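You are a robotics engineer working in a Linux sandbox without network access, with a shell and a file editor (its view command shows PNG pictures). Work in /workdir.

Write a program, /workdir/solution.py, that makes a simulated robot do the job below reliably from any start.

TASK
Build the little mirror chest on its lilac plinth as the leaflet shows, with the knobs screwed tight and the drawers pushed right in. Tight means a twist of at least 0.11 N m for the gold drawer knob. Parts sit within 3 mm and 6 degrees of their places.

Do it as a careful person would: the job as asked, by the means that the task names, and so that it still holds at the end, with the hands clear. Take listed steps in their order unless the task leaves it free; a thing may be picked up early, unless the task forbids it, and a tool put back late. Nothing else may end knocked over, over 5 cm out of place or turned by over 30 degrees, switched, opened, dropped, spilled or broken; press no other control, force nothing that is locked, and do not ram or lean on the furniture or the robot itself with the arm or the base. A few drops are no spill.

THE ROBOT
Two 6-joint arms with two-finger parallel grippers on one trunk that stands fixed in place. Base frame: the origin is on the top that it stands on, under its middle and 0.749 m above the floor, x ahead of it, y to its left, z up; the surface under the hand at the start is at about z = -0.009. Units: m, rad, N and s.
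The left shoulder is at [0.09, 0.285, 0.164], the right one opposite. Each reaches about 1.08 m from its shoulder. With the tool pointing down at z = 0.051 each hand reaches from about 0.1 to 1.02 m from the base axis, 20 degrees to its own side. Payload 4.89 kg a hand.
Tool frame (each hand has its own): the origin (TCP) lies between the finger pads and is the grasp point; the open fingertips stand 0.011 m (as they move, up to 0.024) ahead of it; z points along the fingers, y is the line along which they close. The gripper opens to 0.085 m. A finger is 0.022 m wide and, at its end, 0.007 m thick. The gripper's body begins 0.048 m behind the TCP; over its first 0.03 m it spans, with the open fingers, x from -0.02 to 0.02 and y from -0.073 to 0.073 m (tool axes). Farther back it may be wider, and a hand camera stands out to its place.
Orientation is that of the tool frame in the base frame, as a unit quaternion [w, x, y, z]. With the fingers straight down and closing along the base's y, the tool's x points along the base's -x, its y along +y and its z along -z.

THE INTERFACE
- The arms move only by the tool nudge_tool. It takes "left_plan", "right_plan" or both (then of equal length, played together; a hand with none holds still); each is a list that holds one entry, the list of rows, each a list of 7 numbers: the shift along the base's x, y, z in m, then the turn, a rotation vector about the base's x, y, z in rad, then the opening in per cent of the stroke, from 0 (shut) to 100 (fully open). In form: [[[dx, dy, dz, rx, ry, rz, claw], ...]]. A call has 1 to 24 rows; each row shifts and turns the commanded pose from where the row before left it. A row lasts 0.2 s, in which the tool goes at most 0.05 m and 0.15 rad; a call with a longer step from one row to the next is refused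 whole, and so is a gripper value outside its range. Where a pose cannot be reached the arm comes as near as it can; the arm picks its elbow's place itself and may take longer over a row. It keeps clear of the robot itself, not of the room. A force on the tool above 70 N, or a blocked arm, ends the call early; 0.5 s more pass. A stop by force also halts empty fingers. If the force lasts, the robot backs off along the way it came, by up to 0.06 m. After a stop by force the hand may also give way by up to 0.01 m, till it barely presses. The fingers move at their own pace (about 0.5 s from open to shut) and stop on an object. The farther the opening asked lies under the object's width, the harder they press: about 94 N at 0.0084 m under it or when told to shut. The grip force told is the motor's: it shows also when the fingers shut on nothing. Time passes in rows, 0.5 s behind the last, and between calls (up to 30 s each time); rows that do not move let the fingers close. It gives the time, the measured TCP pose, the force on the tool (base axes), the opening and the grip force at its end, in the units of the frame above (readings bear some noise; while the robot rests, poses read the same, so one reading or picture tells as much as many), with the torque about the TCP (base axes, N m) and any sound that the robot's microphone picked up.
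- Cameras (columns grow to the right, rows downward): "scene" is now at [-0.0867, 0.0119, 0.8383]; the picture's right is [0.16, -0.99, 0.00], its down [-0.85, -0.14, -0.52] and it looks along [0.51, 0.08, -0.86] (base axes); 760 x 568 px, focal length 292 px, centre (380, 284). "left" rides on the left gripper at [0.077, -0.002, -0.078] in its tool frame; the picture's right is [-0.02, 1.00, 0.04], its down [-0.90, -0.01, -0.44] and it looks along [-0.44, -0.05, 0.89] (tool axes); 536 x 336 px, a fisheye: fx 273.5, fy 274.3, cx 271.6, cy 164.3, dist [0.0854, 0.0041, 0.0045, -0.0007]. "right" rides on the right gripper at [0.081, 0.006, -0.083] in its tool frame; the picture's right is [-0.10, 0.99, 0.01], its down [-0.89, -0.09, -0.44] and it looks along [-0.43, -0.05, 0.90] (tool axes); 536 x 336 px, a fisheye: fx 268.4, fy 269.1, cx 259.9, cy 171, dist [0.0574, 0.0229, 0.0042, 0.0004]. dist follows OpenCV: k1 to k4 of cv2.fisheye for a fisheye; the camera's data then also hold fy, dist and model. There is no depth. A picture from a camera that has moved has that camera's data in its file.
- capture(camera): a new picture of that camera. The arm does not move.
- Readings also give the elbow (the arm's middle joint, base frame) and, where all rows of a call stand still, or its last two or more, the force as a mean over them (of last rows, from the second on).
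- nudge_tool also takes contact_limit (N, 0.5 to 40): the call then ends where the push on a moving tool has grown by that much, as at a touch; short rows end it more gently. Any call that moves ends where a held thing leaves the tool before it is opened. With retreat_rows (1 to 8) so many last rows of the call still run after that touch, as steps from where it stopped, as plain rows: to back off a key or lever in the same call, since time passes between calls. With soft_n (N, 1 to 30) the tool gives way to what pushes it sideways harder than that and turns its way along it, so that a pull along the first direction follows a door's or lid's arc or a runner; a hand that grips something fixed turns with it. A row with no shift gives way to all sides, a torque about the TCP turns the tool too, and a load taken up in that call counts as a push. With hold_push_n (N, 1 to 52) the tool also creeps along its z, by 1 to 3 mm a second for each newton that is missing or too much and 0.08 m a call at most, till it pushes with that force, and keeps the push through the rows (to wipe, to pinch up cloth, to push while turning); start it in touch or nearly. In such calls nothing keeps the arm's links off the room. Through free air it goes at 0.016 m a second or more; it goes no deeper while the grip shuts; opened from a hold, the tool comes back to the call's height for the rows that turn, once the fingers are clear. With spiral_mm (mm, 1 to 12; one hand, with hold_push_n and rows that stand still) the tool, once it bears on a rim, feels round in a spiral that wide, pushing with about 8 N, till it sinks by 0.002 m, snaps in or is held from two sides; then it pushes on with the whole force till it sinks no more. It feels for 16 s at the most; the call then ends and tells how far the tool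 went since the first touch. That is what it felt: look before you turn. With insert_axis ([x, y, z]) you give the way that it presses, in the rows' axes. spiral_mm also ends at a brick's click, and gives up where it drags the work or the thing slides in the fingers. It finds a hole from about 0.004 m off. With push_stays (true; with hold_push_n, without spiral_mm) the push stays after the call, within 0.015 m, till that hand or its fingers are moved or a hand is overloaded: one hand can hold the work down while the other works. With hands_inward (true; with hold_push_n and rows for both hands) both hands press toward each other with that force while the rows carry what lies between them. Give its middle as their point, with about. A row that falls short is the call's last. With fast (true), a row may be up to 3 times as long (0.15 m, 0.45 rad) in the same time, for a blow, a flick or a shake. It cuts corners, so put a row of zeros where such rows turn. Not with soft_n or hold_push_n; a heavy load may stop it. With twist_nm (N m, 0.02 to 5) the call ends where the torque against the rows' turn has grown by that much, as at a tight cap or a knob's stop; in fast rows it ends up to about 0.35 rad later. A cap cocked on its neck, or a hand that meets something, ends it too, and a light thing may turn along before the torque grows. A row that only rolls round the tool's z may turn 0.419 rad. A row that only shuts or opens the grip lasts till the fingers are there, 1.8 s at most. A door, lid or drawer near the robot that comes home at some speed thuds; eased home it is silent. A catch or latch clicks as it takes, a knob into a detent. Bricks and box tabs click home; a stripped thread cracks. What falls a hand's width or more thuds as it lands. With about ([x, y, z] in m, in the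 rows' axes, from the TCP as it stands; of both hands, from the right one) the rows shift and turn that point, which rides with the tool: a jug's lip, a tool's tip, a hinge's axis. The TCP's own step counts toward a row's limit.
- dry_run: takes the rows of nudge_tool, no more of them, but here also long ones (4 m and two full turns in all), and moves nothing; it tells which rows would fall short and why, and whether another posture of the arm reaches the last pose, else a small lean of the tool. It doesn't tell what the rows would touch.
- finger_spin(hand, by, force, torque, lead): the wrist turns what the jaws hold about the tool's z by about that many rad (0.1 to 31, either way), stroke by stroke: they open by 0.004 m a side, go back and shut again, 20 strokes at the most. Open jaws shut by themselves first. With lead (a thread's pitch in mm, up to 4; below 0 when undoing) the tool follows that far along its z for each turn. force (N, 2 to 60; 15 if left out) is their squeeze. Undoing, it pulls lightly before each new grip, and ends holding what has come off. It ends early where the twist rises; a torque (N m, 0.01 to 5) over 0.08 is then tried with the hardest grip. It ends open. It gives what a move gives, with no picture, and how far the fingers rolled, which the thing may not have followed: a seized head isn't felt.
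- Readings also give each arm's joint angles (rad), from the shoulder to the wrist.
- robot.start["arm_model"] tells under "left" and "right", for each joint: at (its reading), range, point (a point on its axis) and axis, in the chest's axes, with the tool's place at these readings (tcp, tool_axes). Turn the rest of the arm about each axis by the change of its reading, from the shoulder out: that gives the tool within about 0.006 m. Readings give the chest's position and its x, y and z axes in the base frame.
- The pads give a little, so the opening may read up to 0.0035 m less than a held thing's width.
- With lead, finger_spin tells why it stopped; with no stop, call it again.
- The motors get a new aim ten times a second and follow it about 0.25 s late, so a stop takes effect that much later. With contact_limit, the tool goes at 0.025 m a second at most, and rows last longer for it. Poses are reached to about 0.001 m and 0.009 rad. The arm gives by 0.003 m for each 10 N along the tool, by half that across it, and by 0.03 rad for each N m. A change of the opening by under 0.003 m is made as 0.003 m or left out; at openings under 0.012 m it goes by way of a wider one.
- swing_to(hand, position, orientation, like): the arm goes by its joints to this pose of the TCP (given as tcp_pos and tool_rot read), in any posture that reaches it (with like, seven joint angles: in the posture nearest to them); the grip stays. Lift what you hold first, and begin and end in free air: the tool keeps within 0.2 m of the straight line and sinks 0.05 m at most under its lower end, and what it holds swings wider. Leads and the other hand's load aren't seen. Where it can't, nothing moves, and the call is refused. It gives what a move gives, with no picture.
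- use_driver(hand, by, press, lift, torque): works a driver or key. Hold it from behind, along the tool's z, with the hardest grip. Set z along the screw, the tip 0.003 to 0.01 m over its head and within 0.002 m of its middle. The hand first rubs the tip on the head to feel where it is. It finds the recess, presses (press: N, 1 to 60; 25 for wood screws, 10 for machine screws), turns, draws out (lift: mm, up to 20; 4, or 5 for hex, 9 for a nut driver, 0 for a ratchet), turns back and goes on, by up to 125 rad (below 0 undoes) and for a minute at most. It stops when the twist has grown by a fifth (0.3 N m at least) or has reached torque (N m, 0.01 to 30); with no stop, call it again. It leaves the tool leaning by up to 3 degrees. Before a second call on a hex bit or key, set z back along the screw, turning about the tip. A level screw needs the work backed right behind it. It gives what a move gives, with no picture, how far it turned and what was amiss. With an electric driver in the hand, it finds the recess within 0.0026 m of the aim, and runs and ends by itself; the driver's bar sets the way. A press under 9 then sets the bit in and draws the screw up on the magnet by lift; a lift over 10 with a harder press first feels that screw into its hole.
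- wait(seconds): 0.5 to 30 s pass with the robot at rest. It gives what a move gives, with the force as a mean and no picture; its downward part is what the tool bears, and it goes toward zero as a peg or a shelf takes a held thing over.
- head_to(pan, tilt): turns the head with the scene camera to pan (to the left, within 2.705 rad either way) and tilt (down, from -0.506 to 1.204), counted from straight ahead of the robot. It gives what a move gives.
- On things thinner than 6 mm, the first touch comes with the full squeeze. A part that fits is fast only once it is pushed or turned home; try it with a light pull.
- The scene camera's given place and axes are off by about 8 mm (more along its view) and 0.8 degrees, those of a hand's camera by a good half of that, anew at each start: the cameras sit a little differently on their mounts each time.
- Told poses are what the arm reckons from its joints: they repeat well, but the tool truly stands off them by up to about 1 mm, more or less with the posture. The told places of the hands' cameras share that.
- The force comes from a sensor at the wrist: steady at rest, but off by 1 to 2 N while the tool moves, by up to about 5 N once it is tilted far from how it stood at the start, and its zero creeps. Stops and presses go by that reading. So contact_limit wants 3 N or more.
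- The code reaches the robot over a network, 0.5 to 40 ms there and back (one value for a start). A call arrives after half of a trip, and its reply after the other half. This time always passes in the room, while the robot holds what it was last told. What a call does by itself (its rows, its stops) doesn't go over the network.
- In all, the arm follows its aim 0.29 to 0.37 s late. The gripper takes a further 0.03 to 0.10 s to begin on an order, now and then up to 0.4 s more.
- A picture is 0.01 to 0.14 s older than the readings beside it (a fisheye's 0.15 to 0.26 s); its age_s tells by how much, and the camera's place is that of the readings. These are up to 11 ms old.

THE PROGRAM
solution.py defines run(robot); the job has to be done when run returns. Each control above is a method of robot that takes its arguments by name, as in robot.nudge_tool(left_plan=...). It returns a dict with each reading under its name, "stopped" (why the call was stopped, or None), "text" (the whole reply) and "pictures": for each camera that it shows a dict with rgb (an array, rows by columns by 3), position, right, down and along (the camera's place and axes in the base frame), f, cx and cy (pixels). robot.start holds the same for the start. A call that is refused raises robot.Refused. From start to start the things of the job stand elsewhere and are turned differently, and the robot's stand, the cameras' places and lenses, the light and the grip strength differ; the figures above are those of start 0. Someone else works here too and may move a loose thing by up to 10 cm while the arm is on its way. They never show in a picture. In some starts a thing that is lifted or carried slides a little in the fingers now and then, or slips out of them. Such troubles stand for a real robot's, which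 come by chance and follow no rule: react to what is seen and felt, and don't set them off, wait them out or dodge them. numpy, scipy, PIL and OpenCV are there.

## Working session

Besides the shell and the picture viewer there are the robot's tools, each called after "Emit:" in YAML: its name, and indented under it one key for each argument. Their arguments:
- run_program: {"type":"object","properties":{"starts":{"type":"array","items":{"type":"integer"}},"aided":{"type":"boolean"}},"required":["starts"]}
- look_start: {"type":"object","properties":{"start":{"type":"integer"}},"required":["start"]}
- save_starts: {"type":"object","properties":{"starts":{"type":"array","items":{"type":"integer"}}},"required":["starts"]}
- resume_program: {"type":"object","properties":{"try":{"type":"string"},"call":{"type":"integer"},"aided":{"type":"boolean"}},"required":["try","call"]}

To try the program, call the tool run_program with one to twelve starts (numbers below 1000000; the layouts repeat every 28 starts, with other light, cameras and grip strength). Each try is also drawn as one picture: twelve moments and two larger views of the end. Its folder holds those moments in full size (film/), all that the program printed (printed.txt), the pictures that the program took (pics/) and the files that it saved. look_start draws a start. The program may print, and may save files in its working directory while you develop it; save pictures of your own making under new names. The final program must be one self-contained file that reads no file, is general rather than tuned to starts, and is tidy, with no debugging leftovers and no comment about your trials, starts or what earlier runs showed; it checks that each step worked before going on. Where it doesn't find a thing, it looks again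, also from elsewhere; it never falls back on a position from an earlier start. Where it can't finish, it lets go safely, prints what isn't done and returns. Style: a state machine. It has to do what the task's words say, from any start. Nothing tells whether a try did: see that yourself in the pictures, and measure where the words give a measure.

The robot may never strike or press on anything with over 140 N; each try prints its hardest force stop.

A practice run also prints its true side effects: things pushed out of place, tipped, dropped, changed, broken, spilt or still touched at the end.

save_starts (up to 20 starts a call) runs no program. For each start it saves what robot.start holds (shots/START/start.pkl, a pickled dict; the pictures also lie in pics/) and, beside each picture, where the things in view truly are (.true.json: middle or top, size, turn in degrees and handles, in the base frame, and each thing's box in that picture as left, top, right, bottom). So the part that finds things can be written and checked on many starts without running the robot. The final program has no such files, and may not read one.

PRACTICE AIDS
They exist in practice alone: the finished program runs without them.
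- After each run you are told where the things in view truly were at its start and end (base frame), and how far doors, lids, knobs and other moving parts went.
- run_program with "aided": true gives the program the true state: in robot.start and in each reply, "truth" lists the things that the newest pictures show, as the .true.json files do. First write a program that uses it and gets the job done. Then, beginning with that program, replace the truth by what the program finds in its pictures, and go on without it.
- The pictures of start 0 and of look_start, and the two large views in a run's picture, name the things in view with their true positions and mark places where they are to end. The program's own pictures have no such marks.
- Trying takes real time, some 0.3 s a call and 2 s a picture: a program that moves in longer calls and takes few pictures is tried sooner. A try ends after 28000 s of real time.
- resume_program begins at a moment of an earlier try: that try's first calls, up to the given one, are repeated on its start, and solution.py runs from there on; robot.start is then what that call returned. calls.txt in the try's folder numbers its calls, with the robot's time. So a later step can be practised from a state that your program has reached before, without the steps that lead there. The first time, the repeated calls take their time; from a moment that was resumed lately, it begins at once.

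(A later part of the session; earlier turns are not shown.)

```bash
cd /workdir && cat src/f_views.py src/g_search.py
```

```text
# ------------------------------------------------------------------ pictures and edge fitting

Edges = namedtuple("Edges", "points pixels normals gains swells contrast")


class Camera:
    """The corrections to what the robot tells about one of its cameras."""

    DOUBT = np.array([5 * MM, 5 * MM, 8 * MM] + [0.7 * DEG] * 3 + [0.007, 0.005, 2, 2])

    def __init__(self):
        self.correct(np.zeros(10))

    def correct(self, values):
        self.mount, (self.zoom, self.bulge), self.slip = moved(values[:6]), values[6:8], values[8:]


class View:
    """One picture, with the hands (things), arms (spheres) and held part that stood in its way."""

    SAMPLES_PER_PIXEL, GAMMA = 2, 2.2

    def __init__(self, picture, camera, hands, spheres):
        self.picture, self.camera, self.hands, self.spheres, self.held = picture, camera, hands, spheres, {}
        self.image = (np.asarray(picture["rgb"], np.float32) / 255) ** self.GAMMA
        self.told = facing(picture["position"], picture["down"], picture["along"])

    @property
    def pose(self):
        return self.told @ self.camera.mount

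    @property
    def eye(self):
        return self.pose[:3, 3]

    def project(self, points):
        data, camera, where = self.picture, self.camera, self.pose
        own = (points - where[:3, 3]) @ where[:3, :3]
        angle = np.minimum(np.arctan2(norm(own[..., :2]), own[..., 2]), 1.5)
        if data.get("dist") is None:
            radius = np.tan(angle)
        else:
            radius = angle * np.polyval([*data["dist"][::-1], 1], angle ** 2)
        radius = (radius + camera.bulge * angle ** 3) * (1 + camera.zoom)
        focal = [data["f"], data.get("fy", data["f"])]
        return unit(own[..., :2]) * radius[..., None] * focal + [data["cx"], data["cy"]] + camera.slip - 0.5

    def shows(self, points, things=()):
        """Whether each point lies in the picture with nothing in front of it."""
        pixels, eye = self.project(points), self.eye
        shown = ((pixels > 3) & (pixels < np.array(self.image.shape[1::-1]) - 4)).all(1)
        rays, centres = points[shown] - eye, self.spheres - eye
        depths = unit(rays) @ centres.T
        crossed = (dot(centres, centres) - depths ** 2 < np.tile(Linkage.RADII, 2) ** 2)
        shown[shown] = ~(crossed & (depths > 0) & (depths < norm(rays)[:, None])).any(1)
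        for thing in [*things, *self.hands]:
            if shown.any():
                shown[shown] = ~self.held.get(thing, thing).hides(eye, points[shown])
        return shown

    @staticmethod
    def sample(image, pixels, smooth=cv2.INTER_LINEAR):
        if not len(pixels):
            return np.zeros(pixels.shape[:-1] + image.shape[2:])
        flat = pixels.reshape(len(pixels), -1, 2).astype(np.float32)
        values = cv2.remap(image, flat, None, smooth, borderMode=cv2.BORDER_REPLICATE)
        return values.reshape(pixels.shape[:-1] + image.shape[2:])

    def colours(self, points):
        return self.sample(self.image, self.project(points))

    def edges(self, thing, others, reach):
        """The visible edge points of a thing, and the contrast on a line of pixels across each.

        gains tell by how many pixels along that line a point moves for a shift in space, swells
        by how many it does if the thing looks thicker all round.
        """
        points, outside, ways, out = thing.shape.outline(thing.to_own(self.eye))
        shown = self.shows(thing.to_world(outside), [thing, *(other for other in others if other is not thing)])
        points, ways = thing.to_world(points[shown]), ways[shown] @ thing.pose[:3, :3].T
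        pixels = self.project(points)
        slopes = (self.project(points[:, None] + 1e-5 * np.eye(3)) - pixels[:, None]) / 1e-5
        along = unit(np.einsum("nij,ni->nj", slopes, ways))
        normals = along[:, ::-1] * [-1, 1]
        k = self.SAMPLES_PER_PIXEL
        offsets = np.arange(-reach * k - 1, reach * k + 2) / k
        grid = (pixels[:, None, None] + offsets[:, None, None] * normals[:, None, None]
                + np.arange(-2, 3)[:, None] * along[:, None, None])
        profile = self.sample(self.image, grid, cv2.INTER_CUBIC).mean(2)
        level = ndimage.maximum_filter1d(profile.mean(2), 6 * k + 1)[:, 1:-1].clip(0.003)
        contrast = norm(profile[:, 2:] - profile[:, :-2]) / (0.025 * np.sqrt(level) + 0.08 * level)
        gains = np.einsum("nij,nj->ni", slopes, normals)
        swells = np.sign(dot(gains, out[shown] @ thing.pose[:3, :3].T)) * norm(gains)
        return Edges(points, pixels, normals, gains, swells, contrast)


def nearest_peaks(contrast):
    """For each line of contrast: the offset in pixels of the likeliest edge, and a weight for it."""
    before, middle, after = contrast[:, :-2], contrast[:, 1:-1], contrast[:, 2:]
    peak = (middle >= before) & (middle > after)
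    half = (middle.shape[1] - 1) / 2
    offsets = np.arange(-half, half + 1) + peak * (after - before) / np.maximum(4 * middle - 2 * (after + before), 1e-9)
    merit = peak * middle / (middle + 1) * np.exp(-1.4 * (offsets / (half + 1)) ** 2)
    best = (np.arange(len(merit)), merit.argmax(1))
    strength = (middle * peak)[best]
    return offsets[best] / View.SAMPLES_PER_PIXEL, strength ** 2 / (strength ** 2 + 1)


def gather_edges(things, views, others, reach):
    others = list(dict.fromkeys([*things, *others]))
    return Edges(*map(np.concatenate, zip(*(view.edges(thing, others, reach) for view in views for thing in things))))


def on_edge(edges):
    offsets, weights = nearest_peaks(edges.contrast)
    return weights * (np.abs(offsets) < np.maximum(0.8, 0.5 * MM * norm(edges.gains)))


def edge_support(things, views, others):
    """For each visible edge point, how surely the views show an edge there."""
    return on_edge(gather_edges(things, views, others, 2))


def best_step(gains, contrast):
    """Search the steps that stay within the unit box for the one that puts most points on edges."""
    rng = np.random.default_rng(0)
    some = rng.permutation(len(gains))[:300]
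    gains, merit = gains[some] * View.SAMPLES_PER_PIXEL, contrast[some] / (contrast[some] + 1.5)
    steps = rng.uniform(-1, 1, (5000, 6)) * rng.uniform(0.3, 1.3, (5000, 1)).clip(0, 1)
    pixel = 1 / np.maximum(np.sqrt((gains ** 2).mean(0)), 8)
    for blur, kept in ((3, 60), (2, 20), (1, 6), (0.5, 1)):
        columns = np.rint(steps @ gains.T + merit.shape[1] // 2).astype(int).clip(0, merit.shape[1] - 1)
        scores = ndimage.gaussian_filter1d(merit, blur)[np.arange(len(merit)), columns].mean(1)
        best = steps[np.argsort(0.01 * dot(steps, steps) - scores)[:kept]]
        steps = np.vstack([best, np.repeat(best, 900 // kept, 0) + rng.normal(size=(900, 6)) * blur * pixel * 0.7])
    return best[0]


def fit(things, views, others, slack, frame=None):
    """Move the things as one till their edges lie on those in the views; gives their edge support.

    slack is how far they may shift and turn along the axes of the frame (level, at the first
    one's middle, if left out).
    """
    frame = pose(things[0].middle) if frame is None else frame
    starts, state = [thing.pose for thing in things], np.zeros(7)

    def measure(reach):
        shifted = frame @ moved(state[:6] * slack)
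        for thing, start in zip(things, starts):
            thing.pose = shifted @ inverse(frame) @ start
        edges = gather_edges(things, views, others, reach)
        levers = np.cross(edges.points - shifted[:3, 3], edges.gains)
        gains = np.c_[edges.gains @ frame[:3, :3], levers @ frame[:3, :3]] * slack
        return np.c_[gains, edges.swells * MM], edges

    gains, _ = measure(1)
    if len(gains) < 12:
        return np.zeros(0)
    reach = min(45, round(np.abs(gains[:, :6]).sum(1).max()) + 2)
    if reach > 4:
        gains, edges = measure(reach)
        state[:6] = best_step(gains[:, :6], edges.contrast)
    for reach in (3, 2, 2):
        gains, edges = measure(reach)
        offsets, weights = nearest_peaks(edges.contrast)
        step = np.zeros(7)
        for width in reach * np.array([1, 0.5, 0.35, 0.3]):
            weighted = gains.T * weights / (1 + ((offsets - gains @ step) / width) ** 2) ** 2
            step = np.linalg.solve(weighted @ gains + 6 * np.eye(7), weighted @ offsets - 6 * state)
        state[:6] += step[:6]
    return on_edge(measure(2)[1])


def share(support):
    return float(support.sum() / max(len(support), 12))


def locate(things, views, others, slacks, frame=None, moves=(pose(),), enough=0.74):
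    """Fit the things after each of the moves, with ever more slack till enough of their edges are seen.

    They are left where they explain most edges. Tells the share of their edges that was seen there.
    """
    start, results = things[0].pose, []
    for k, freedom in enumerate(slacks):
        for move in moves:
            move_all(things, move @ start @ inverse(things[0].pose))
            support = fit(things, views, others, freedom, frame)
            results.append(((support - 0.45 - 0.03 * k).sum(), share(support), things[0].pose))
        _, seen, best = max(results, key=lambda result: result[0])
        if seen > enough:
            break
    move_all(things, best @ inverse(things[0].pose))
    return seen


def spins(point, count):
    """Evenly spread turns about the upright through a point."""
    return [turned(EZ * 2 * np.pi * k / count, point) for k in range(count)]


def slack(shift, turn, rise=0.5, lean=0.15):
    """The slack (mm, degrees) of something that stands on a level surface."""
    return np.array([shift, shift, rise, 0, 0, 0]) * MM + np.array([0, 0, 0, lean, lean, turn]) * DEG


def calibrate(plinth, views):
    """Adjust the cameras and the plinth's pose and scale till all views agree about the plinth.

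    Tells the error that is left in each view, in pixels.
    """
    cameras = list(dict.fromkeys(view.camera for view in views))
    start, scale = plinth.pose, plinth.scale
    doubt = np.r_[slack(30, 10, 15, 0.05), 0.05, np.tile(np.r_[Camera.DOUBT, slack(0.5, 0.1, 0.5, 0.1)], len(cameras))]

    def adopt(state):
        """Apply the state; gives the plinth as each camera's arm reckons it."""
        values = state * doubt
        plinth.pose, plinth.scale = start @ moved(values[:6]), scale * (1 + values[6])
        seen = {}
        for camera, own in zip(cameras, values[7:].reshape(-1, 16)):
            camera.correct(own[:10])
            seen[camera] = Thing(PLINTH, plinth.pose @ moved(own[10:]), plinth.scale)
        return seen

    def sighting(view, freedom):
        alone = Thing(PLINTH, plinth.pose, plinth.scale)
        fit([alone], [view], (), freedom, facing(alone.middle, view.pose[:3, 1], alone.middle - view.eye))
        edges = view.edges(alone, (), 2)
        offsets, weights = nearest_peaks(edges.contrast)
        targets = edges.pixels + offsets[:, None] * edges.normals
        return alone.to_own(edges.points), targets, edges.normals, weights / (1 + (offsets / 0.6) ** 2)

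    def misses(state):
        seen = adopt(state)
        return [dot(view.project(seen[view.camera].to_world(points)) - targets, normals)
                for view, (points, targets, normals, _) in zip(views, sightings)]

    state = np.zeros(len(doubt))
    for freedom, widths in ((slack(16, 4, 20, 1), (20, 5, 2, 1)), (slack(2, 0.5, 3, 0.5), (1, 0.7, 0.7))):
        sightings = [sighting(view, freedom) for view in views]
        weights = np.concatenate([weights for *_, weights in sightings])
        for width in widths:
            now = np.concatenate(misses(state))
            gains = np.array([np.concatenate(misses(state + 1e-4 * e)) - now for e in np.eye(len(state))]) / 1e-4
            weighted = gains * weights / (1 + (now / width) ** 2) ** 2
            state -= np.linalg.solve(weighted @ gains.T + np.eye(len(state)), weighted @ now + state)
        errors = [np.median(np.abs(miss)) if len(miss) else 0.0 for miss in misses(state)]
    return np.array(errors)


class Eyes:
    """The scene camera and the two hand cameras."""

    def __init__(self, link, arms):
        self.link, self.arms = link, arms
        self.cameras = {name: Camera() for name in (*SIDES, "scene")}
        self.mounts = {arm: inverse(arm.tool) @ self.view(arm.side).told for arm in arms}

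    def view(self, name):
        hands = [Thing(Shape(finger_solids(arm.width), None), arm.tool) if arm.side == name
                 else hand_at(arm.tool, arm.width) for arm in self.arms]
        spheres = np.vstack([arm.spheres for arm in self.arms])
        return View(self.link.readings["pictures"][name], self.cameras[name], hands, spheres)

    def look(self, name):
        self.link.call("wait", seconds=0.5)
        self.link.call("capture", camera=name)
        return self.view(name)

    def aiming(self, arm, point, distance, roll, tilt=0, lean=0, right=0, down=0):
        """The tool pose in which the hand's camera sees the point so far right of and below its
        axis. The tool is rolled, and tilted toward lean, from the arm's bearing (all in degrees)."""
        x, y = (point - arm.linkage.base)[:2]
        roll, lean = np.arctan2(y, x) + arm.linkage.mirror[1] * np.array([roll, lean]) * DEG
        tool = facing((0, 0, 0), heading(roll + np.pi / 2), -np.cos(tilt * DEG) * EZ - np.sin(tilt * DEG) * heading(lean))
        ray = unit([np.tan(right * DEG), np.tan(down * DEG), 1])
        return pose(point - apply(tool @ self.mounts[arm], distance * ray)) @ tool


# ------------------------------------------------------------------ finding things

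def blueness(colours):
    """How much bluer than red colours are. The kit, but for its knobs, is bluer than the desk."""
    return np.log((colours[..., 2] + 0.004) / (colours[..., 0] + 0.004))


def is_lilac(colours):
    red, green, blue = np.moveaxis(np.log(colours + 0.004), -1, 0)
    return (red + blue - 2 * green > 0.45) & (blue - green > 0.25)


def level_grid(low, high, height, cell):
    x, y = np.meshgrid(np.arange(low[0], high[0], cell), np.arange(low[1], high[1], cell), indexing="ij")
    return np.stack([x, y, np.full(x.shape, height)], -1)


def find_room(view, height):
    """The room's corner and the leaflet on its stand, from where the desk's wood ends."""
    cell = 4 * MM
    grid = level_grid((-0.1, -0.7), (1.0, 0.95), height, cell)
    tone = ndimage.gaussian_filter(blueness(view.colours(grid)), 1)
    wood = np.median(tone[norm(grid[..., :2] - [0.25, 0]) < 0.3])
    slope = np.stack([*np.gradient(tone), 0 * tone], -1)
    rim = (norm(slope) > 0.04) & (ndimage.minimum_filter(tone, 7) < wood + 0.4)
    rim[rim] = view.shows(grid[rim])
    beyond = np.roll(ndimage.minimum_filter1d(tone, 25, 0), -15, 0)
    slope[..., 0] *= (beyond > np.roll(tone, 2, 0) + 0.1) | (slope[..., 0] < slope[..., 1])
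    points, slope = grid[rim], slope[rim] / (norm(slope[rim])[:, None] + 0.05)

    def border(angle, near, far, share):
        """The strength and the distance of the outermost strong border across that direction."""
        way = heading(angle)
        votes, steps = np.histogram(points @ way, np.arange(near, far, cell), weights=(slope @ way).clip(0) ** 4)
        votes = ndimage.gaussian_filter1d(votes, 1)
        k = np.flatnonzero((votes >= share * votes.max()) & (votes == ndimage.maximum_filter1d(votes, 15)))[-1]
        return votes[k], steps[k] + cell / 2

    angles = np.arange(-16, 16, 0.4) * DEG
    walls = np.array([[border(angle + turn, 0.45, 1.0, 0.35) for turn in (0, np.pi / 2)] for angle in angles])
    k = walls[..., 0].sum(1).argmax()
    feet = np.array([border(angle, walls[k, 0, 1] - 0.32, walls[k, 0, 1] - 0.12, 1) for angle in angles])
    j = feet[:, 0].argmax()
    if min(*walls[k, :, 0], feet[j, 0]) < 8:
        raise Trouble("the desk's edges were not seen")
    corner = Thing(CORNER, turned(angles[k] * EZ) @ pose((*walls[k, :, 1], height)))
    return corner, find_leaflet(view, turned(angles[j] * EZ) @ pose((feet[j, 1], 0, height)))


def find_leaflet(view, foot):
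    """The leaflet that leans back from the y axis of the given frame."""
    face = foot @ turned(EY * LEAFLET_LEAN)
    grid = level_grid((0.01, -0.5), (0.11, 0.5), 0, 4 * MM)[..., ::-1]
    colours = view.colours(apply(face, grid))
    tone = np.where(is_lilac(colours), np.percentile(blueness(colours), 20), blueness(colours))
    steps = ndimage.gaussian_filter1d(np.percentile(tone, 70, 0), 1.5, order=1)
    ys = grid[0, :, 1] / MM
    scores = np.outer(steps.clip(0), -steps) * (np.abs(ys - ys[:, None] - 430) < 70)
    right, left = ys[list(np.unravel_index(scores.argmax(), scores.shape))]
    return Thing(Shape([box("wall", (-4, 200), (right - 8, left + 8), (-20, 0.8 * (left - right)))], None), face)


def outline_map(views, grid, order):
    """How the colour changes across a level grid, as complex numbers of up to unit length.

    With order 1 they point to the bluer side. With order 2 any change counts, and their angle is
    doubled, so that its sign does not matter.
    """
    coarse = grid[2::5, 2::5]
    field, total = np.zeros(grid.shape[:2], complex), 0.3
    for view in views:
        rays = coarse - view.eye
        weight = view.shows(coarse.reshape(-1, 3)).reshape(rays.shape[:2]) * unit(rays)[..., 2] ** 2 / norm(rays)
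        weight = cv2.resize(ndimage.minimum_filter(weight, 3), grid.shape[1::-1])
        total = total + weight
        for part in ndimage.find_objects((weight > 0).astype(int)):
            colours = view.colours(grid[part])
            layers = blueness(colours)[..., None] if order == 1 else np.log(colours + 0.004)
            along_x, along_y = np.gradient(layers, axis=(0, 1))
            slope = ((along_x + 1j * along_y) ** order).mean(2)
            field[part] += weight[part] * slope / (np.abs(slope) + 0.08 ** order)
    return field / total


def likely_spots(views, half, is_round, height, region):
    """The poses at which the outline of a level face with these half sizes stands out, best first."""
    cell, order = np.clip(half.min() / 8, 1.8 * MM, 3.5 * MM), 2 if is_round else 1
    reach = cell * (round(norm(half) / cell) + 3)
    grid = level_grid(region[0] - reach, region[1] + reach, height, cell)
    field = outline_map(views, grid, order).astype(np.complex64)
    patch = level_grid([-reach] * 2, [reach + cell / 2] * 2, 0, cell)
    yaws = np.arange(0, np.pi, np.pi if is_round else 3 * cell / norm(half))
    scores = []
    for yaw in yaws:
        own = np.abs(apply(turned(-yaw * EZ), patch)[..., :2])
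        depth = (half[0] - norm(own) if is_round else (half - own).min(2)) / cell
        along_x, along_y = np.gradient(depth)
        rim = (along_x + 1j * along_y) ** order * np.exp(-0.5 * order * depth ** 2)
        rim /= np.abs(rim).sum()
        scores.append(cv2.filter2D(field.real, -1, rim.real) + cv2.filter2D(field.imag, -1, rim.imag))
    best, yaw = np.max(scores, 0), yaws[np.argmax(scores, 0)]
    peaks = np.argwhere((best == ndimage.maximum_filter(best, round(half.min() / cell) + 5)) & (best > 0.15))
    return [pose(grid[i, j]) @ turned(yaw[i, j] * EZ) for i, j in peaks[np.argsort(-best[tuple(peaks.T)])]]


def seen_share(thing, view, others):
    points = thing.to_world(thing.shape.edge_points[::7])
    return view.shows(points, [other for other in others if other is not thing]).mean()


def best_views(thing, views, others, count=3):
    merits = [seen_share(thing, view, others) / norm(view.eye - thing.middle) for view in views]
    return [views[k] for k in np.argsort(merits)[::-1][:count] if merits[k] >= 0.4 * max(merits)]


def colour_share(thing, views, others):
    """The share of the thing's visible surface that has a colour it may have."""
    points, names, agreed = thing.to_world(thing.shape.face_points), thing.shape.face_colours, [0]
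    for view in views:
        colours = view.colours(points)
        fitting = np.select([np.isin(names, ("lilac", "pink")), names == "gold", names == "white"],
                            [is_lilac(colours), blueness(colours) < -0.5, ~is_lilac(colours) & (blueness(colours) > -0.8)],
                            ~is_lilac(colours) | (names == "mirror"))
        agreed += list(fitting[view.shows(points, dict.fromkeys([thing, *others]))])
    return np.mean(agreed)


def likeness(thing, views, others):
    """How well the thing's edges and colours agree with the views, from 0 to 1."""
    return share(edge_support([thing], views, others)) * colour_share(thing, views, others)


def overlaps(thing, others, depth):
    """Whether the thing reaches that deep into one of the others, or stands under it."""
    points = thing.to_world(thing.shape.face_points[::5])
    points = np.vstack([points, *(points * [1, 1, 0] + EZ * (points[:, 2].min() + rise) for rise in (4 * MM, 9 * MM))])
    return any(other.gap(points, 0.1).min() < -depth for other in others if other is not thing)


def sightings(models, views, desk, region, tries, turns=2, freedom=slack(5, 5, 1)):
    """Copies of a group of things, fitted where the outline of the first one's main block shows.

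    The models stand square to the axes, as they would on a desk at height zero.
    """
    first = models[0].shape.solids[0]
    corners = models[0].to_world(np.array([first.low, first.high]))
    lid = np.r_[corners.mean(0)[:2], corners[:, 2].max()]
    spots = likely_spots(views, np.ptp(corners, axis=0)[:2] / 2, first.round, desk.height + lid[2], region)
    for spot in spots[:12 * tries]:
        things = [model.placed(spot @ pose(-lid) @ model.pose) for model in models]
        if tries and not overlaps(things[0], desk.things + desk.fixtures, 3 * MM):
            locate(things, best_views(things[0], views, desk.things), desk.things, [freedom], moves=spins(spot[:3, 3], turns))
            tries -= 1
            yield things
```

```bash
cd /workdir && cat src/i_lookout.py src/k_builder.py
```

```text
# ------------------------------------------------------------------ looking

class Lookout:
    """Moves the cameras about and keeps the model of the desk and the chest up to date."""

    REGION = np.array([[-0.06, -0.52], [0.74, 0.62]])
    STATIONS = np.array([(0.25, -0.37, 0), (0.46, -0.39, 0), (0.42, -0.16, 0), (0.29, -0.02, 0), (0.13, -0.13, 0)])
    # distance, roll, tilt, lean, right, down
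    CALIBRATION = ((0.24, -145, 0, 0, 0, 5), (0.24, -85, 30, 180, -20, 10), (0.24, -15, 35, -90, 0, 0),
                   (0.22, -15, 40, 180, 0, 15), (0.24, 30, 35, 90, 10, 15), (0.21, 65, 0, 0, -15, 15),
                   (0.24, 120, 0, 0, 0, 0))

    def __init__(self, link, desk):
        self.link, self.desk, self.eyes = link, desk, Eyes(link, desk.arms)
        self.chest, self.gaps = None, []

    @property
    def loose(self):
        """The parts that are neither in the chest nor in a hand."""
        taken = self.chest.things + [arm.load for arm in self.desk.arms]
        return [thing for thing in self.desk.things if isinstance(thing, Part) and thing not in taken]

    def missing(self, kind):
        return len(self.chest.named(kind.name)) - sum(thing.shape is kind.shape for thing in self.desk.things)

    def forget(self, thing):
        """Drop a thing that is not where it was, and note where to look for it."""
        note("forget", getattr(getattr(thing, "kind", 0), "name", "rack"), mm(thing.middle, 0))  #!
        self.desk.things.remove(thing)
        self.gaps.append(thing.middle * [1, 1, 0])
        for place in self.chest.places:
            if place.part is thing:
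                place.part = None

    # ---- taking pictures

    def safe(self, arm, tools, hands=(None,)):
        """Those of the poses that are clear, also of these other hands, once raised above unknown things."""
        load = arm.load and arm.load.placed(arm.hold)
        tools = np.array([self.desk.lifted(tool, 0.012, arm.width, load) for tool in tools])
        for hand in hands:
            tools = tools[self.desk.clearance(arm, tools, arm.width, load, hand) > 0.015]
        return tools

    def viewpoints(self, arm, point, offset, hands=(None,)):
        """The safe poses in which the hand's camera looks at the point from that offset, easiest first."""
        tools = facing(point + offset, heading(np.arange(8) * np.pi / 4), -offset) @ inverse(self.eyes.mounts[arm])
        strain = norm(arm.linkage.solve(tools)[0] - arm.joints) + 3 * tools[:, 2, 2]
        return self.safe(arm, tools[np.argsort(strain)], hands)

    def look_from(self, arm, tools):
        """A view from the first of the poses that the arm can get to, or None."""
        for tool in tools[:3]:
            if self.desk.reach(arm, tool):
                return self.eyes.look(arm.side)
        return None

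    def look_at(self, point, offset, arm=None):
        """A view of the point from about that offset, by the given arm if it can, else by the other."""
        arm = arm or min(self.desk.arms, key=lambda arm: norm(point - arm.linkage.base) + bool(arm.load))
        for slant, arm in itertools.product((1, 0.5, 0), (arm, self.desk.other(arm))):
            view = self.look_from(arm, self.viewpoints(arm, point, norm(offset) * unit(offset * [slant, slant, 1])))
            if view:
                return view
        return None

    def look_down(self, point, height, arm=None):
        """A view of a point on the desk, from above or, near the desk's borders, from farther in."""
        point = np.r_[point[:2], self.desk.height]
        inward = np.r_[(0.28, 0) - point[:2], 0]
        for pull in (0.15, 0.5):
            view = self.look_at(point + pull * inward / 2, EZ * height + pull * inward / 2, arm)
            if view:
                return [view]
        return []

    def look_round(self, point, sides):
        """Views of a point of the chest from above its front, from each of the sides (-1 to 1)."""
        offsets = [self.chest.plinth.pose[:3, :3] @ unit([0.7 * side, -0.8, 0.9]) * 0.22 for side in sides]
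        arm = min(self.desk.arms, key=lambda arm: norm(arm.aim[:3, 3] - point))
        return [view for view in (self.look_at(point, offset, arm) for offset in offsets) if view]

    # ---- the first look round

    def find_plinth(self):
        """Find the room and the plinth, and calibrate the cameras on the plinth."""
        desk = self.desk
        self.link.call("head_to", pan=desk.chance.uniform(-0.08, 0.08), tilt=1.05)
        scene = self.eyes.look("scene")
        desk.set_room(*find_room(scene, desk.height))
        lids = likely_spots([scene], PLINTH.high[:2], False, desk.height + 0.01, self.REGION)[:2]
        hints = sorted((lid[:3, 3] for lid in lids), key=lambda hint: norm(hint - (0.27, 0.05, 0)))
        for hint in [*hints, *self.STATIONS[::-1], *self.STATIONS * [1, -1, 1]]:
            views, region = self.look_down(hint, 0.3), hint[:2] + np.array([[-0.13], [0.13]])
            found = [things[0] for scale in (0.92, 0.97, 1.02) if views
                     for things in sightings([Thing(PLINTH, pose(), scale)], views, desk, region, 1, 2, slack(5, 4, 10, 1))]
            plinth = max(found, key=lambda plinth: likeness(plinth, views, ()), default=None)
            note("plinth?", mm(hint, 0), [round(likeness(thing, views, ()), 2) for thing in found])  #!
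            if plinth and likeness(plinth, views, ()) > 0.58:
                plinth.pose = levelled(plinth.pose, desk.height)
                self.calibrate_on(plinth, [scene])
                desk.things, desk.height = [plinth], plinth.pose[2, 3]
                desk.set_room(*find_room(scene, desk.height))
                self.chest = Chest(plinth)
                return
        raise Trouble("the plinth was not found")

    def calibrate_on(self, plinth, views):
        for arm in sorted(self.desk.arms, key=lambda arm: norm(arm.aim[:3, 3] - plinth.middle)):
            for distance, roll, tilt, *rest in self.CALIBRATION:
                tools = [self.eyes.aiming(arm, plinth.middle, distance, roll, tilt * part, *rest)
                         for part in (1, 0.7, 0.4, 0)]
                views += filter(None, [self.look_from(arm, self.safe(arm, tools))])
        errors = calibrate(plinth, views)
        note("cal", r1(errors, 2), round(plinth.scale, 4), mm(plinth.pose[:3, 3]))  #!
        if len(views) < 6 or (errors > 0.5).sum() > 1:
            raise Trouble("the views of the plinth do not agree")

    # ---- searching

    def search(self):
        """Look where things went missing, then all over the desk, till the kit is complete."""
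        shift = self.desk.chance.uniform(-0.04, 0.04, 3) * (len(self.desk.things) > 1)
        rounds = [[(gap + aside, 0.3, None) for gap in self.gaps[:3] for aside in (0.06 * EY, -0.06 * EY)],
                  [(station * arm.linkage.mirror + shift, 0.34, arm) for arm in self.desk.arms for station in self.STATIONS]]
        views, self.gaps = [], []
        for stations in filter(None, rounds):
            for station in stations:
                views += self.look_down(*station)
            self.find_chest(views)
            self.notice_gaps(views)
            self.find_racks(views)
            for kind in KINDS.values():
                self.find_parts(kind, views)
            self.gaps = []
            if not any(self.missing(kind) for kind in KINDS.values()):
                return

    def find_chest(self, views):
        """Find the chest anew if it is not where it was."""
        chest, top = self.chest, self.chest.named("top")[0].part
        things = sorted(chest.things, key=lambda thing: thing is not top)
        near = best_views(things[0], views, self.desk.things)
        if seen_share(things[0], near[0], ()) < 0.7 or self.track_chest(near) > 0.5:
            return
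        models = [thing.placed(inverse(chest.plinth.pose) @ thing.pose) for thing in things]
        for found in sightings(models, views, self.desk.among([]), self.REGION, 3):
            if share(edge_support(found, best_views(found[0], views, ()), ())) > 0.58:
                move_all(things, found[0].pose @ inverse(things[0].pose))
                note("chest found anew", mm(chest.plinth.middle, 0))  #!
                return

    def notice_gaps(self, views):
        """Forget the loose things that the views should show well, but don't."""
        for thing in self.loose + [thing for thing in self.desk.things if thing.shape in RACKS]:
            near = [view for view in views
                    if norm(view.eye - thing.middle) < 0.4 and seen_share(thing, view, self.desk.things) > 0.8]
            if near and all(likeness(thing, [view], self.desk.things) < 0.35 for view in near):
                others, trial = self.desk.without(thing).things, thing.placed(thing.pose)
                near = best_views(trial, near, others, 1)
                fit([trial], near, others, slack(3, 3, 1))
                note(" doubt", likeness(trial, near, others))  #!
                if likeness(trial, near, others) < 0.3:
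                    self.forget(thing)

    def find_racks(self, views):
        desk = self.desk
        for shape in RACKS:
            rack, *parts = full_rack(shape, self.chest.scale)
            known = [thing for thing in desk.things if thing.shape is shape]
            if not known:
                found = [(share(edge_support(things, best_views(things[0], views, desk.things), desk.things)), things[0])
                         for things in sightings([rack, *parts], views, desk, self.REGION, 3)]
                note("racks", [(round(score, 2), mm(thing.middle[:2], 0)) for score, thing in found])  #!
                known = [thing for score, thing in sorted(found, key=lambda pair: -pair[0])[:1] if score > 0.4]
                desk.things += known
            expected = [part.placed(rack.pose @ part.pose) for rack in known for part in parts]
            expected = [part for part in expected if self.missing(part.kind) and not overlaps(part, self.loose, -2 * MM)]
            for part in expected:
                others = desk.things + expected
                near = best_views(part, views, others)
                locate([part], near, others, [slack(2, 16 if part.kind.name == "post" else 1)], moves=spins(part.middle, part.kind.turns))
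                note(" in rack", part.kind.name, likeness(part, near, others))  #!
                if self.missing(part.kind) and likeness(part, near, others) > 0.45:
                    desk.things.append(part)

    def find_parts(self, kind, views):
        desk = self.desk
        if not self.missing(kind):
            return
        found = [things[0] for things in sightings([Part(kind, pose(), self.chest.scale)], views, desk, self.REGION,
                                                   3 * self.missing(kind) + 1, kind.turns)]
        scores = [likeness(part, best_views(part, views, desk.things), desk.things) for part in found]
        note("found", kind.name, [(round(score, 2), mm(part.middle[:2], 0)) for score, part in zip(scores, found) if score > 0.25])  #!
        for score, part in sorted(zip(scores, found), key=lambda pair: -pair[0]):
            if score < 0.3 or not self.missing(kind) or overlaps(part, desk.things, 3 * MM):
                continue
            if score < 0.55:
                close = self.look_down(part.middle, 0.2) or best_views(part, views, desk.things, 1)
                locate([part], close, desk.things, [slack(4, 4, 1)], moves=spins(part.middle, kind.turns))
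                score = likeness(part, close, desk.things)
                note(" close", score)  #!
            if score > 0.45:
                desk.things.append(part)

    # ---- keeping track

    def track_chest(self, views, but=None):
        """Fit the chest as a whole; tells the share of its edges that was seen."""
        plinth, things = self.chest.plinth, self.chest.things
        move_all(things, levelled(plinth.pose, self.desk.height) @ inverse(plinth.pose))
        start, fitted = plinth.pose, [thing for thing in things if thing is not but]
        seen = locate(fitted, views, self.desk.things, [slack(1.5, 0.7), slack(7, 3.5), slack(20, 9)])
        if seen < 0.45:
            move_all(fitted, start @ inverse(plinth.pose))
        move_all(set(things) - set(fitted), plinth.pose @ inverse(start))
        note("  chest", seen, rel(start, plinth.pose))  #!
        return seen

    def see_chest(self, views, but=None):
        if self.track_chest(views, but) < 0.45:
            self.gaps.append(self.chest.plinth.middle)
            raise Trouble("the chest is not where it was")

    def see_part(self, part, views, *slacks):
        """Fit a part by itself; one that is not there is forgotten."""
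        start = part.pose
        locate([part], views, self.desk.things, slacks)
        support = edge_support([part], views, self.desk.things)
        note("  part", part.kind.name, share(support), len(support), likeness(part, views, self.desk.things), rel(start, part.pose))  #!
        if len(support) < 20:
            part.pose = start
        elif likeness(part, views, self.desk.things) < 0.35:
            self.forget(part)
            raise Trouble(f"the {part.kind.name} is not where it was")

    def look_across(self, arm, point, way):
        """The other hand's view of the arm's load near that point, along the line on which the fingers close.

        That hand keeps clear of the way (poses) that the arm is to go.
        The arms reckon a little differently, so the view is shifted to agree about the chest.
        """
        other, chest, across = self.desk.other(arm), self.chest, unit(arm.tool[:3, 1] * [1, 1, 0])
        across = across * np.copysign(1, across @ (other.linkage.base - point))
        offsets = [0.26 * unit(turned(turn * DEG * EZ)[:3, :3] @ across * side + rise * EZ)
                   for turn, rise in ((0, 0.8), (30, 0.8), (-30, 0.8), (40, 1.3), (-40, 1.3)) for side in (1, -1)]
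        hands = [hand_at(tool, arm.width + RELEASE_GAP) for tool in (arm.tool, *way)]
        for tool in (tool for offset in offsets for tool in self.viewpoints(other, point, offset, hands)[:1]):
            if self.desk.withdraw(other, tool):
                view, start = self.eyes.look(other.side), chest.plinth.pose
                self.see_chest([view])
                back = start @ inverse(chest.plinth.pose)
                move_all(chest.things, back)
                view.told = back @ view.told
                return [view]
        return []

    def see_load(self, arm, views):
        """Find how the part sits in the fingers."""
        arm.load.pose = arm.tool @ arm.hold
        slacks = [np.r_[np.array([shift, 0.6, shift]) * MM, np.array([0.7, turn, 0.7]) * DEG]
                  for shift, turn in ((1.5, 1.5), (6, 6), (12, 18))]
        start = arm.hold  #!
        seen = locate([arm.load], views, self.chest.things, slacks, arm.tool @ pose(EZ * 0.01),
                      enough=0.9 if len(views) > 1 else 0.7)
        note("  load", seen, len(views), rel(pose(), inverse(arm.tool) @ arm.load.pose @ inverse(start)))  #!
        if seen < 0.42:
            raise Trouble(f"the {arm.load.kind.name} has shifted too far in the fingers")
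        arm.hold = inverse(arm.tool) @ arm.load.pose
        for view in views:
            view.held = {arm.load: copy.copy(arm.load)}

    def is_seated(self, place, views):
        """Whether a placed part is in its seat (a drawer may stand out of it); None if the views don't show it."""
        self.see_chest(views, but=place.part)
        part, model = place.part, self.chest.model(place)
        if len(edge_support([part], views, self.desk.things)) < 20:
            return None
        if place.host:
            part.pose = model.pose @ pose(EZ * self.chest.standing_out(place.host))
        seen = locate([part], views, self.desk.things, [slack(1.5, 1, 1.5, 0.7), slack(5, 3, 7, 3)])
        misses = (part.to_world(part.kind.tips) - model.to_world(part.kind.tips)) @ model.pose[:3, :3]
        note("  seated?", part.kind.name, len(views), seen, mm(norm(misses[:, :2]).max()), mm(misses[:, 2].max()), rel(model.pose, part.pose))  #!
        deep = bool(place.host) or misses[:, 2].max() < (0.04 if part.kind.name == "drawer" else 2.4 * MM)
        seated = bool(seen > 0.3 and norm(misses[:, :2]).max() < 4 * MM and deep)
        if seated:
            part.pose = model.pose @ pose(EZ * misses[:, 2].mean() * (part.kind.name == "drawer"))
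        return seated


# ------------------------------------------------------------------ the state machine

class State(enum.Enum):
    SURVEY = "find the room and the plinth, and calibrate the cameras"
    SEARCH = "find the parts that are not accounted for"
    CHOOSE = "plan what to do next"
    FETCH = "take the planned part"
    DELIVER = "fit it, or set it down, drag the plinth or push a drawer"
    CHECK = "see that the part sits in its place"
    INSPECT = "look the finished chest over"
    RECOVER = "get the hands clear after a step has failed"
    GIVE_UP = "let go safely"
    FINISH = "park the arms and report"


class Builder:
    """Each state has a method of its name, which does the work and tells the next state."""

    MOST_SETBACKS, MOST_JOBS, MOST_PUSHES, FAIR_COST = 8, 20, 5, 9
    FITTINGS = {"drawer": Sliding, "knob": Screwing}

    def __init__(self, robot):
        self.link = Link(robot)
        self.desk = Desk([Arm(self.link, side) for side in SIDES])
        self.lookout = Lookout(self.link, self.desk)
        self.site, self.job, self.failed, self.moved = None, None, [], []
        self.searches = self.setbacks = self.jobs = self.record = 0

    @property
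    def chest(self):
        return self.lookout.chest

    def run(self, state=State.SURVEY):
        while state:
            checkpoint(self, state.name)  #!
            try:
                state = getattr(self, state.name.lower())()
            except Trouble as trouble:
                print(f"{state.name}: {trouble}")
                note("TROUBLE", trouble)  #!
                self.setbacks += 1
                state = State.RECOVER if self.setbacks <= self.MOST_SETBACKS else State.GIVE_UP

    def survey(self):
        for arm in self.desk.arms:
            parking = self.desk.parkings[arm][0]
            if not self.desk.reach(arm, parking):
                arm.follow(arm.linkage.sweep(arm.aim, parking))
        self.lookout.find_plinth()
        return State.SEARCH

    def search(self):
        self.searches += 1
        self.lookout.search()
        if not self.chest.named("top")[0].part:
            self.site = Site(self.desk, self.chest)
        missing = [name for name, kind in KINDS.items() if self.lookout.missing(kind)]
        if missing:
            raise Trouble("not found: " + ", ".join(missing))
        return State.CHOOSE

    def choose(self):
        chest, lookout = self.chest, self.lookout
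        wanted = KINDS.values() if self.searches < 2 else [place.kind for place in chest.open[:1]]
        if lookout.gaps or not self.site or any(lookout.missing(kind) for kind in wanted):
            return State.SEARCH
        self.jobs += 1
        if self.jobs > self.MOST_JOBS:
            return State.GIVE_UP
        if self.job and self.job.arm.load:
            return State.DELIVER
        if self.site.reached or chest.named("top")[0].part:
            self.site.pose = chest.plinth.pose
        self.job = self.closing() or self.clearing() or self.shifting() or self.fitting()
        if not self.job:
            return State.INSPECT
        note("plan", type(self.job).__name__, self.job.part.kind.name, self.job.arm.side, self.job.plan.cost, "tilt", self.job.plan.grip.tilt / DEG)  #!
        return State.DELIVER if isinstance(self.job, (Pushing, Dragging)) else State.FETCH

    def closing(self):
        """The job of pushing in a drawer that stands out, if there is one."""
        for place in self.chest.named("drawer"):
            if place.part and self.chest.standing_out(place) > 1.2 * MM and place.pushes < self.MOST_PUSHES:
                plan = cheapest(drawer_pushes(self.desk, self.chest, place))
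                return Pushing(self.lookout, plan) if plan else self.setting_aside(self.site.in_front())
        return None

    def clearing(self):
        """The job of moving a part that would be in the chest's way, if there is one."""
        return None if self.chest.places[1].part else self.setting_aside(self.site.in_the_way())

    def shifting(self):
        """The job of dragging the plinth to its site, once the long wall is in to hold it by."""
        site = self.site
        plan = self.chest.places[0].part and not site.reached and not site.in_the_path() and site.drag()
        return Dragging(self.lookout, plan) if plan else None

    def fitting(self):
        """The job of fitting the leaflet's next part or, failing that, of making room for it."""
        if not self.chest.open:
            return None
        kind = self.chest.open[0].kind
        parts = [part for part in self.lookout.loose if part.kind is kind]
        takes = [take for part in parts for take in self.takes(part)]
        plans = (cheapest(put_in(self.desk, self.chest, take, place) for take in takes)
                 for place in self.chest.open if place.kind is kind)
        plan = next(filter(None, plans), None)
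        if not plan or plan.cost > self.FAIR_COST:
            near = [other for other in self.site.movable if any(overlaps(other, [part], -0.08) for part in parts)]
            room = cheapest(Site.puts(self.desk, self.chest, self.chest.open[0]))
            ahead = [] if room and room.cost < self.FAIR_COST / 2 else self.site.in_front()
            job = self.setting_aside(ahead + parts + near + self.site.in_front() * (not plan))
            if job:
                return job
        if not plan:
            self.moved = []
            raise Trouble(f"there is no way to fit the {kind.name}")
        return self.FITTINGS.get(kind.name, Seating)(self.lookout, plan)

    def takes(self, part):
        """The ways to take a part; those that are like a plan that has failed cost more."""
        return [plan._replace(cost=plan.cost + sum(1 + (plan.grip is old.grip) + 2 * (plan.part is old.part)
                                                   for old in self.failed if plan.arm is old.arm))
                for plan in picks(self.desk, part)]

    def setting_aside(self, parts):
        """The job of moving the first of these parts that can be moved and has not just been."""
        parts = [part for part in dict.fromkeys(parts) if part in self.site.movable and part not in self.moved]
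        plans = (self.site.set_aside(part, self.takes(part)) for part in parts)
        return next((Handling(self.lookout, plan) for plan in plans if plan), None)

    def fetch(self):
        return State.DELIVER if self.job.take() else State.CHOOSE

    def deliver(self):
        self.job.deliver()
        self.moved.append(self.job.part)
        return State.CHECK if self.job.place else State.CHOOSE

    def check(self):
        place, lookout = self.job.place, self.lookout
        views = [self.job.look()]
        if place.kind.name in ("top", "knob") or not lookout.is_seated(place, views):
            views += lookout.look_round(place.part.middle, (-1, 1))
            if place.host:
                lookout.is_seated(place.host, views)
            if lookout.is_seated(place, views) is False:
                place.part = None
                raise Trouble(f"the {place.kind.name} does not sit in its place")
        if len(self.chest.things) > self.record:
            self.record, self.setbacks, self.jobs, self.failed, self.moved = len(self.chest.things), 0, 0, [], []
        return State.CHOOSE

    def inspect(self):
        chest = self.chest
        views = self.lookout.look_round(chest.plinth.at(0, -10, 90)[:3, 3], (-1, 0, 1))
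        for place in chest.places:
            if self.lookout.is_seated(place, views) is False:
                place.fault = "does not sit in its place"
        if self.closing():
            return State.CHOOSE
        for place in chest.named("drawer"):
            if chest.standing_out(place) > 2.5 * MM:
                place.fault = "is not pushed right in"
        return State.FINISH

    def recover(self):
        if self.job:
            self.failed.append(self.job.plan)
            self.job.break_off()
            if self.job.arm.load and self.setbacks % 2 == 0:
                self.job.put_back()
            if not self.job.arm.load:
                self.job = None
        return State.CHOOSE if self.chest else State.SURVEY

    def give_up(self):
        with contextlib.suppress(Trouble):
            if self.job:
                self.job.break_off()
            if self.job and self.job.arm.load:
                self.job.put_back()
        return State.FINISH

    def finish(self):
        for arm in self.desk.arms:
            with contextlib.suppress(Trouble):
                self.desk.travel(arm, self.desk.parkings[arm][0])
        places = self.chest.places if self.chest else Chest(None).places
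        faults = [f"a {place.kind.name} {place.fault if place.part else 'is not fitted'}"
                  for place in places if place.fault or not place.part]
        print("Not done: " + "; ".join(faults) + "." if faults else "The chest is built.")


def run(robot):
    Builder(robot).run()
```

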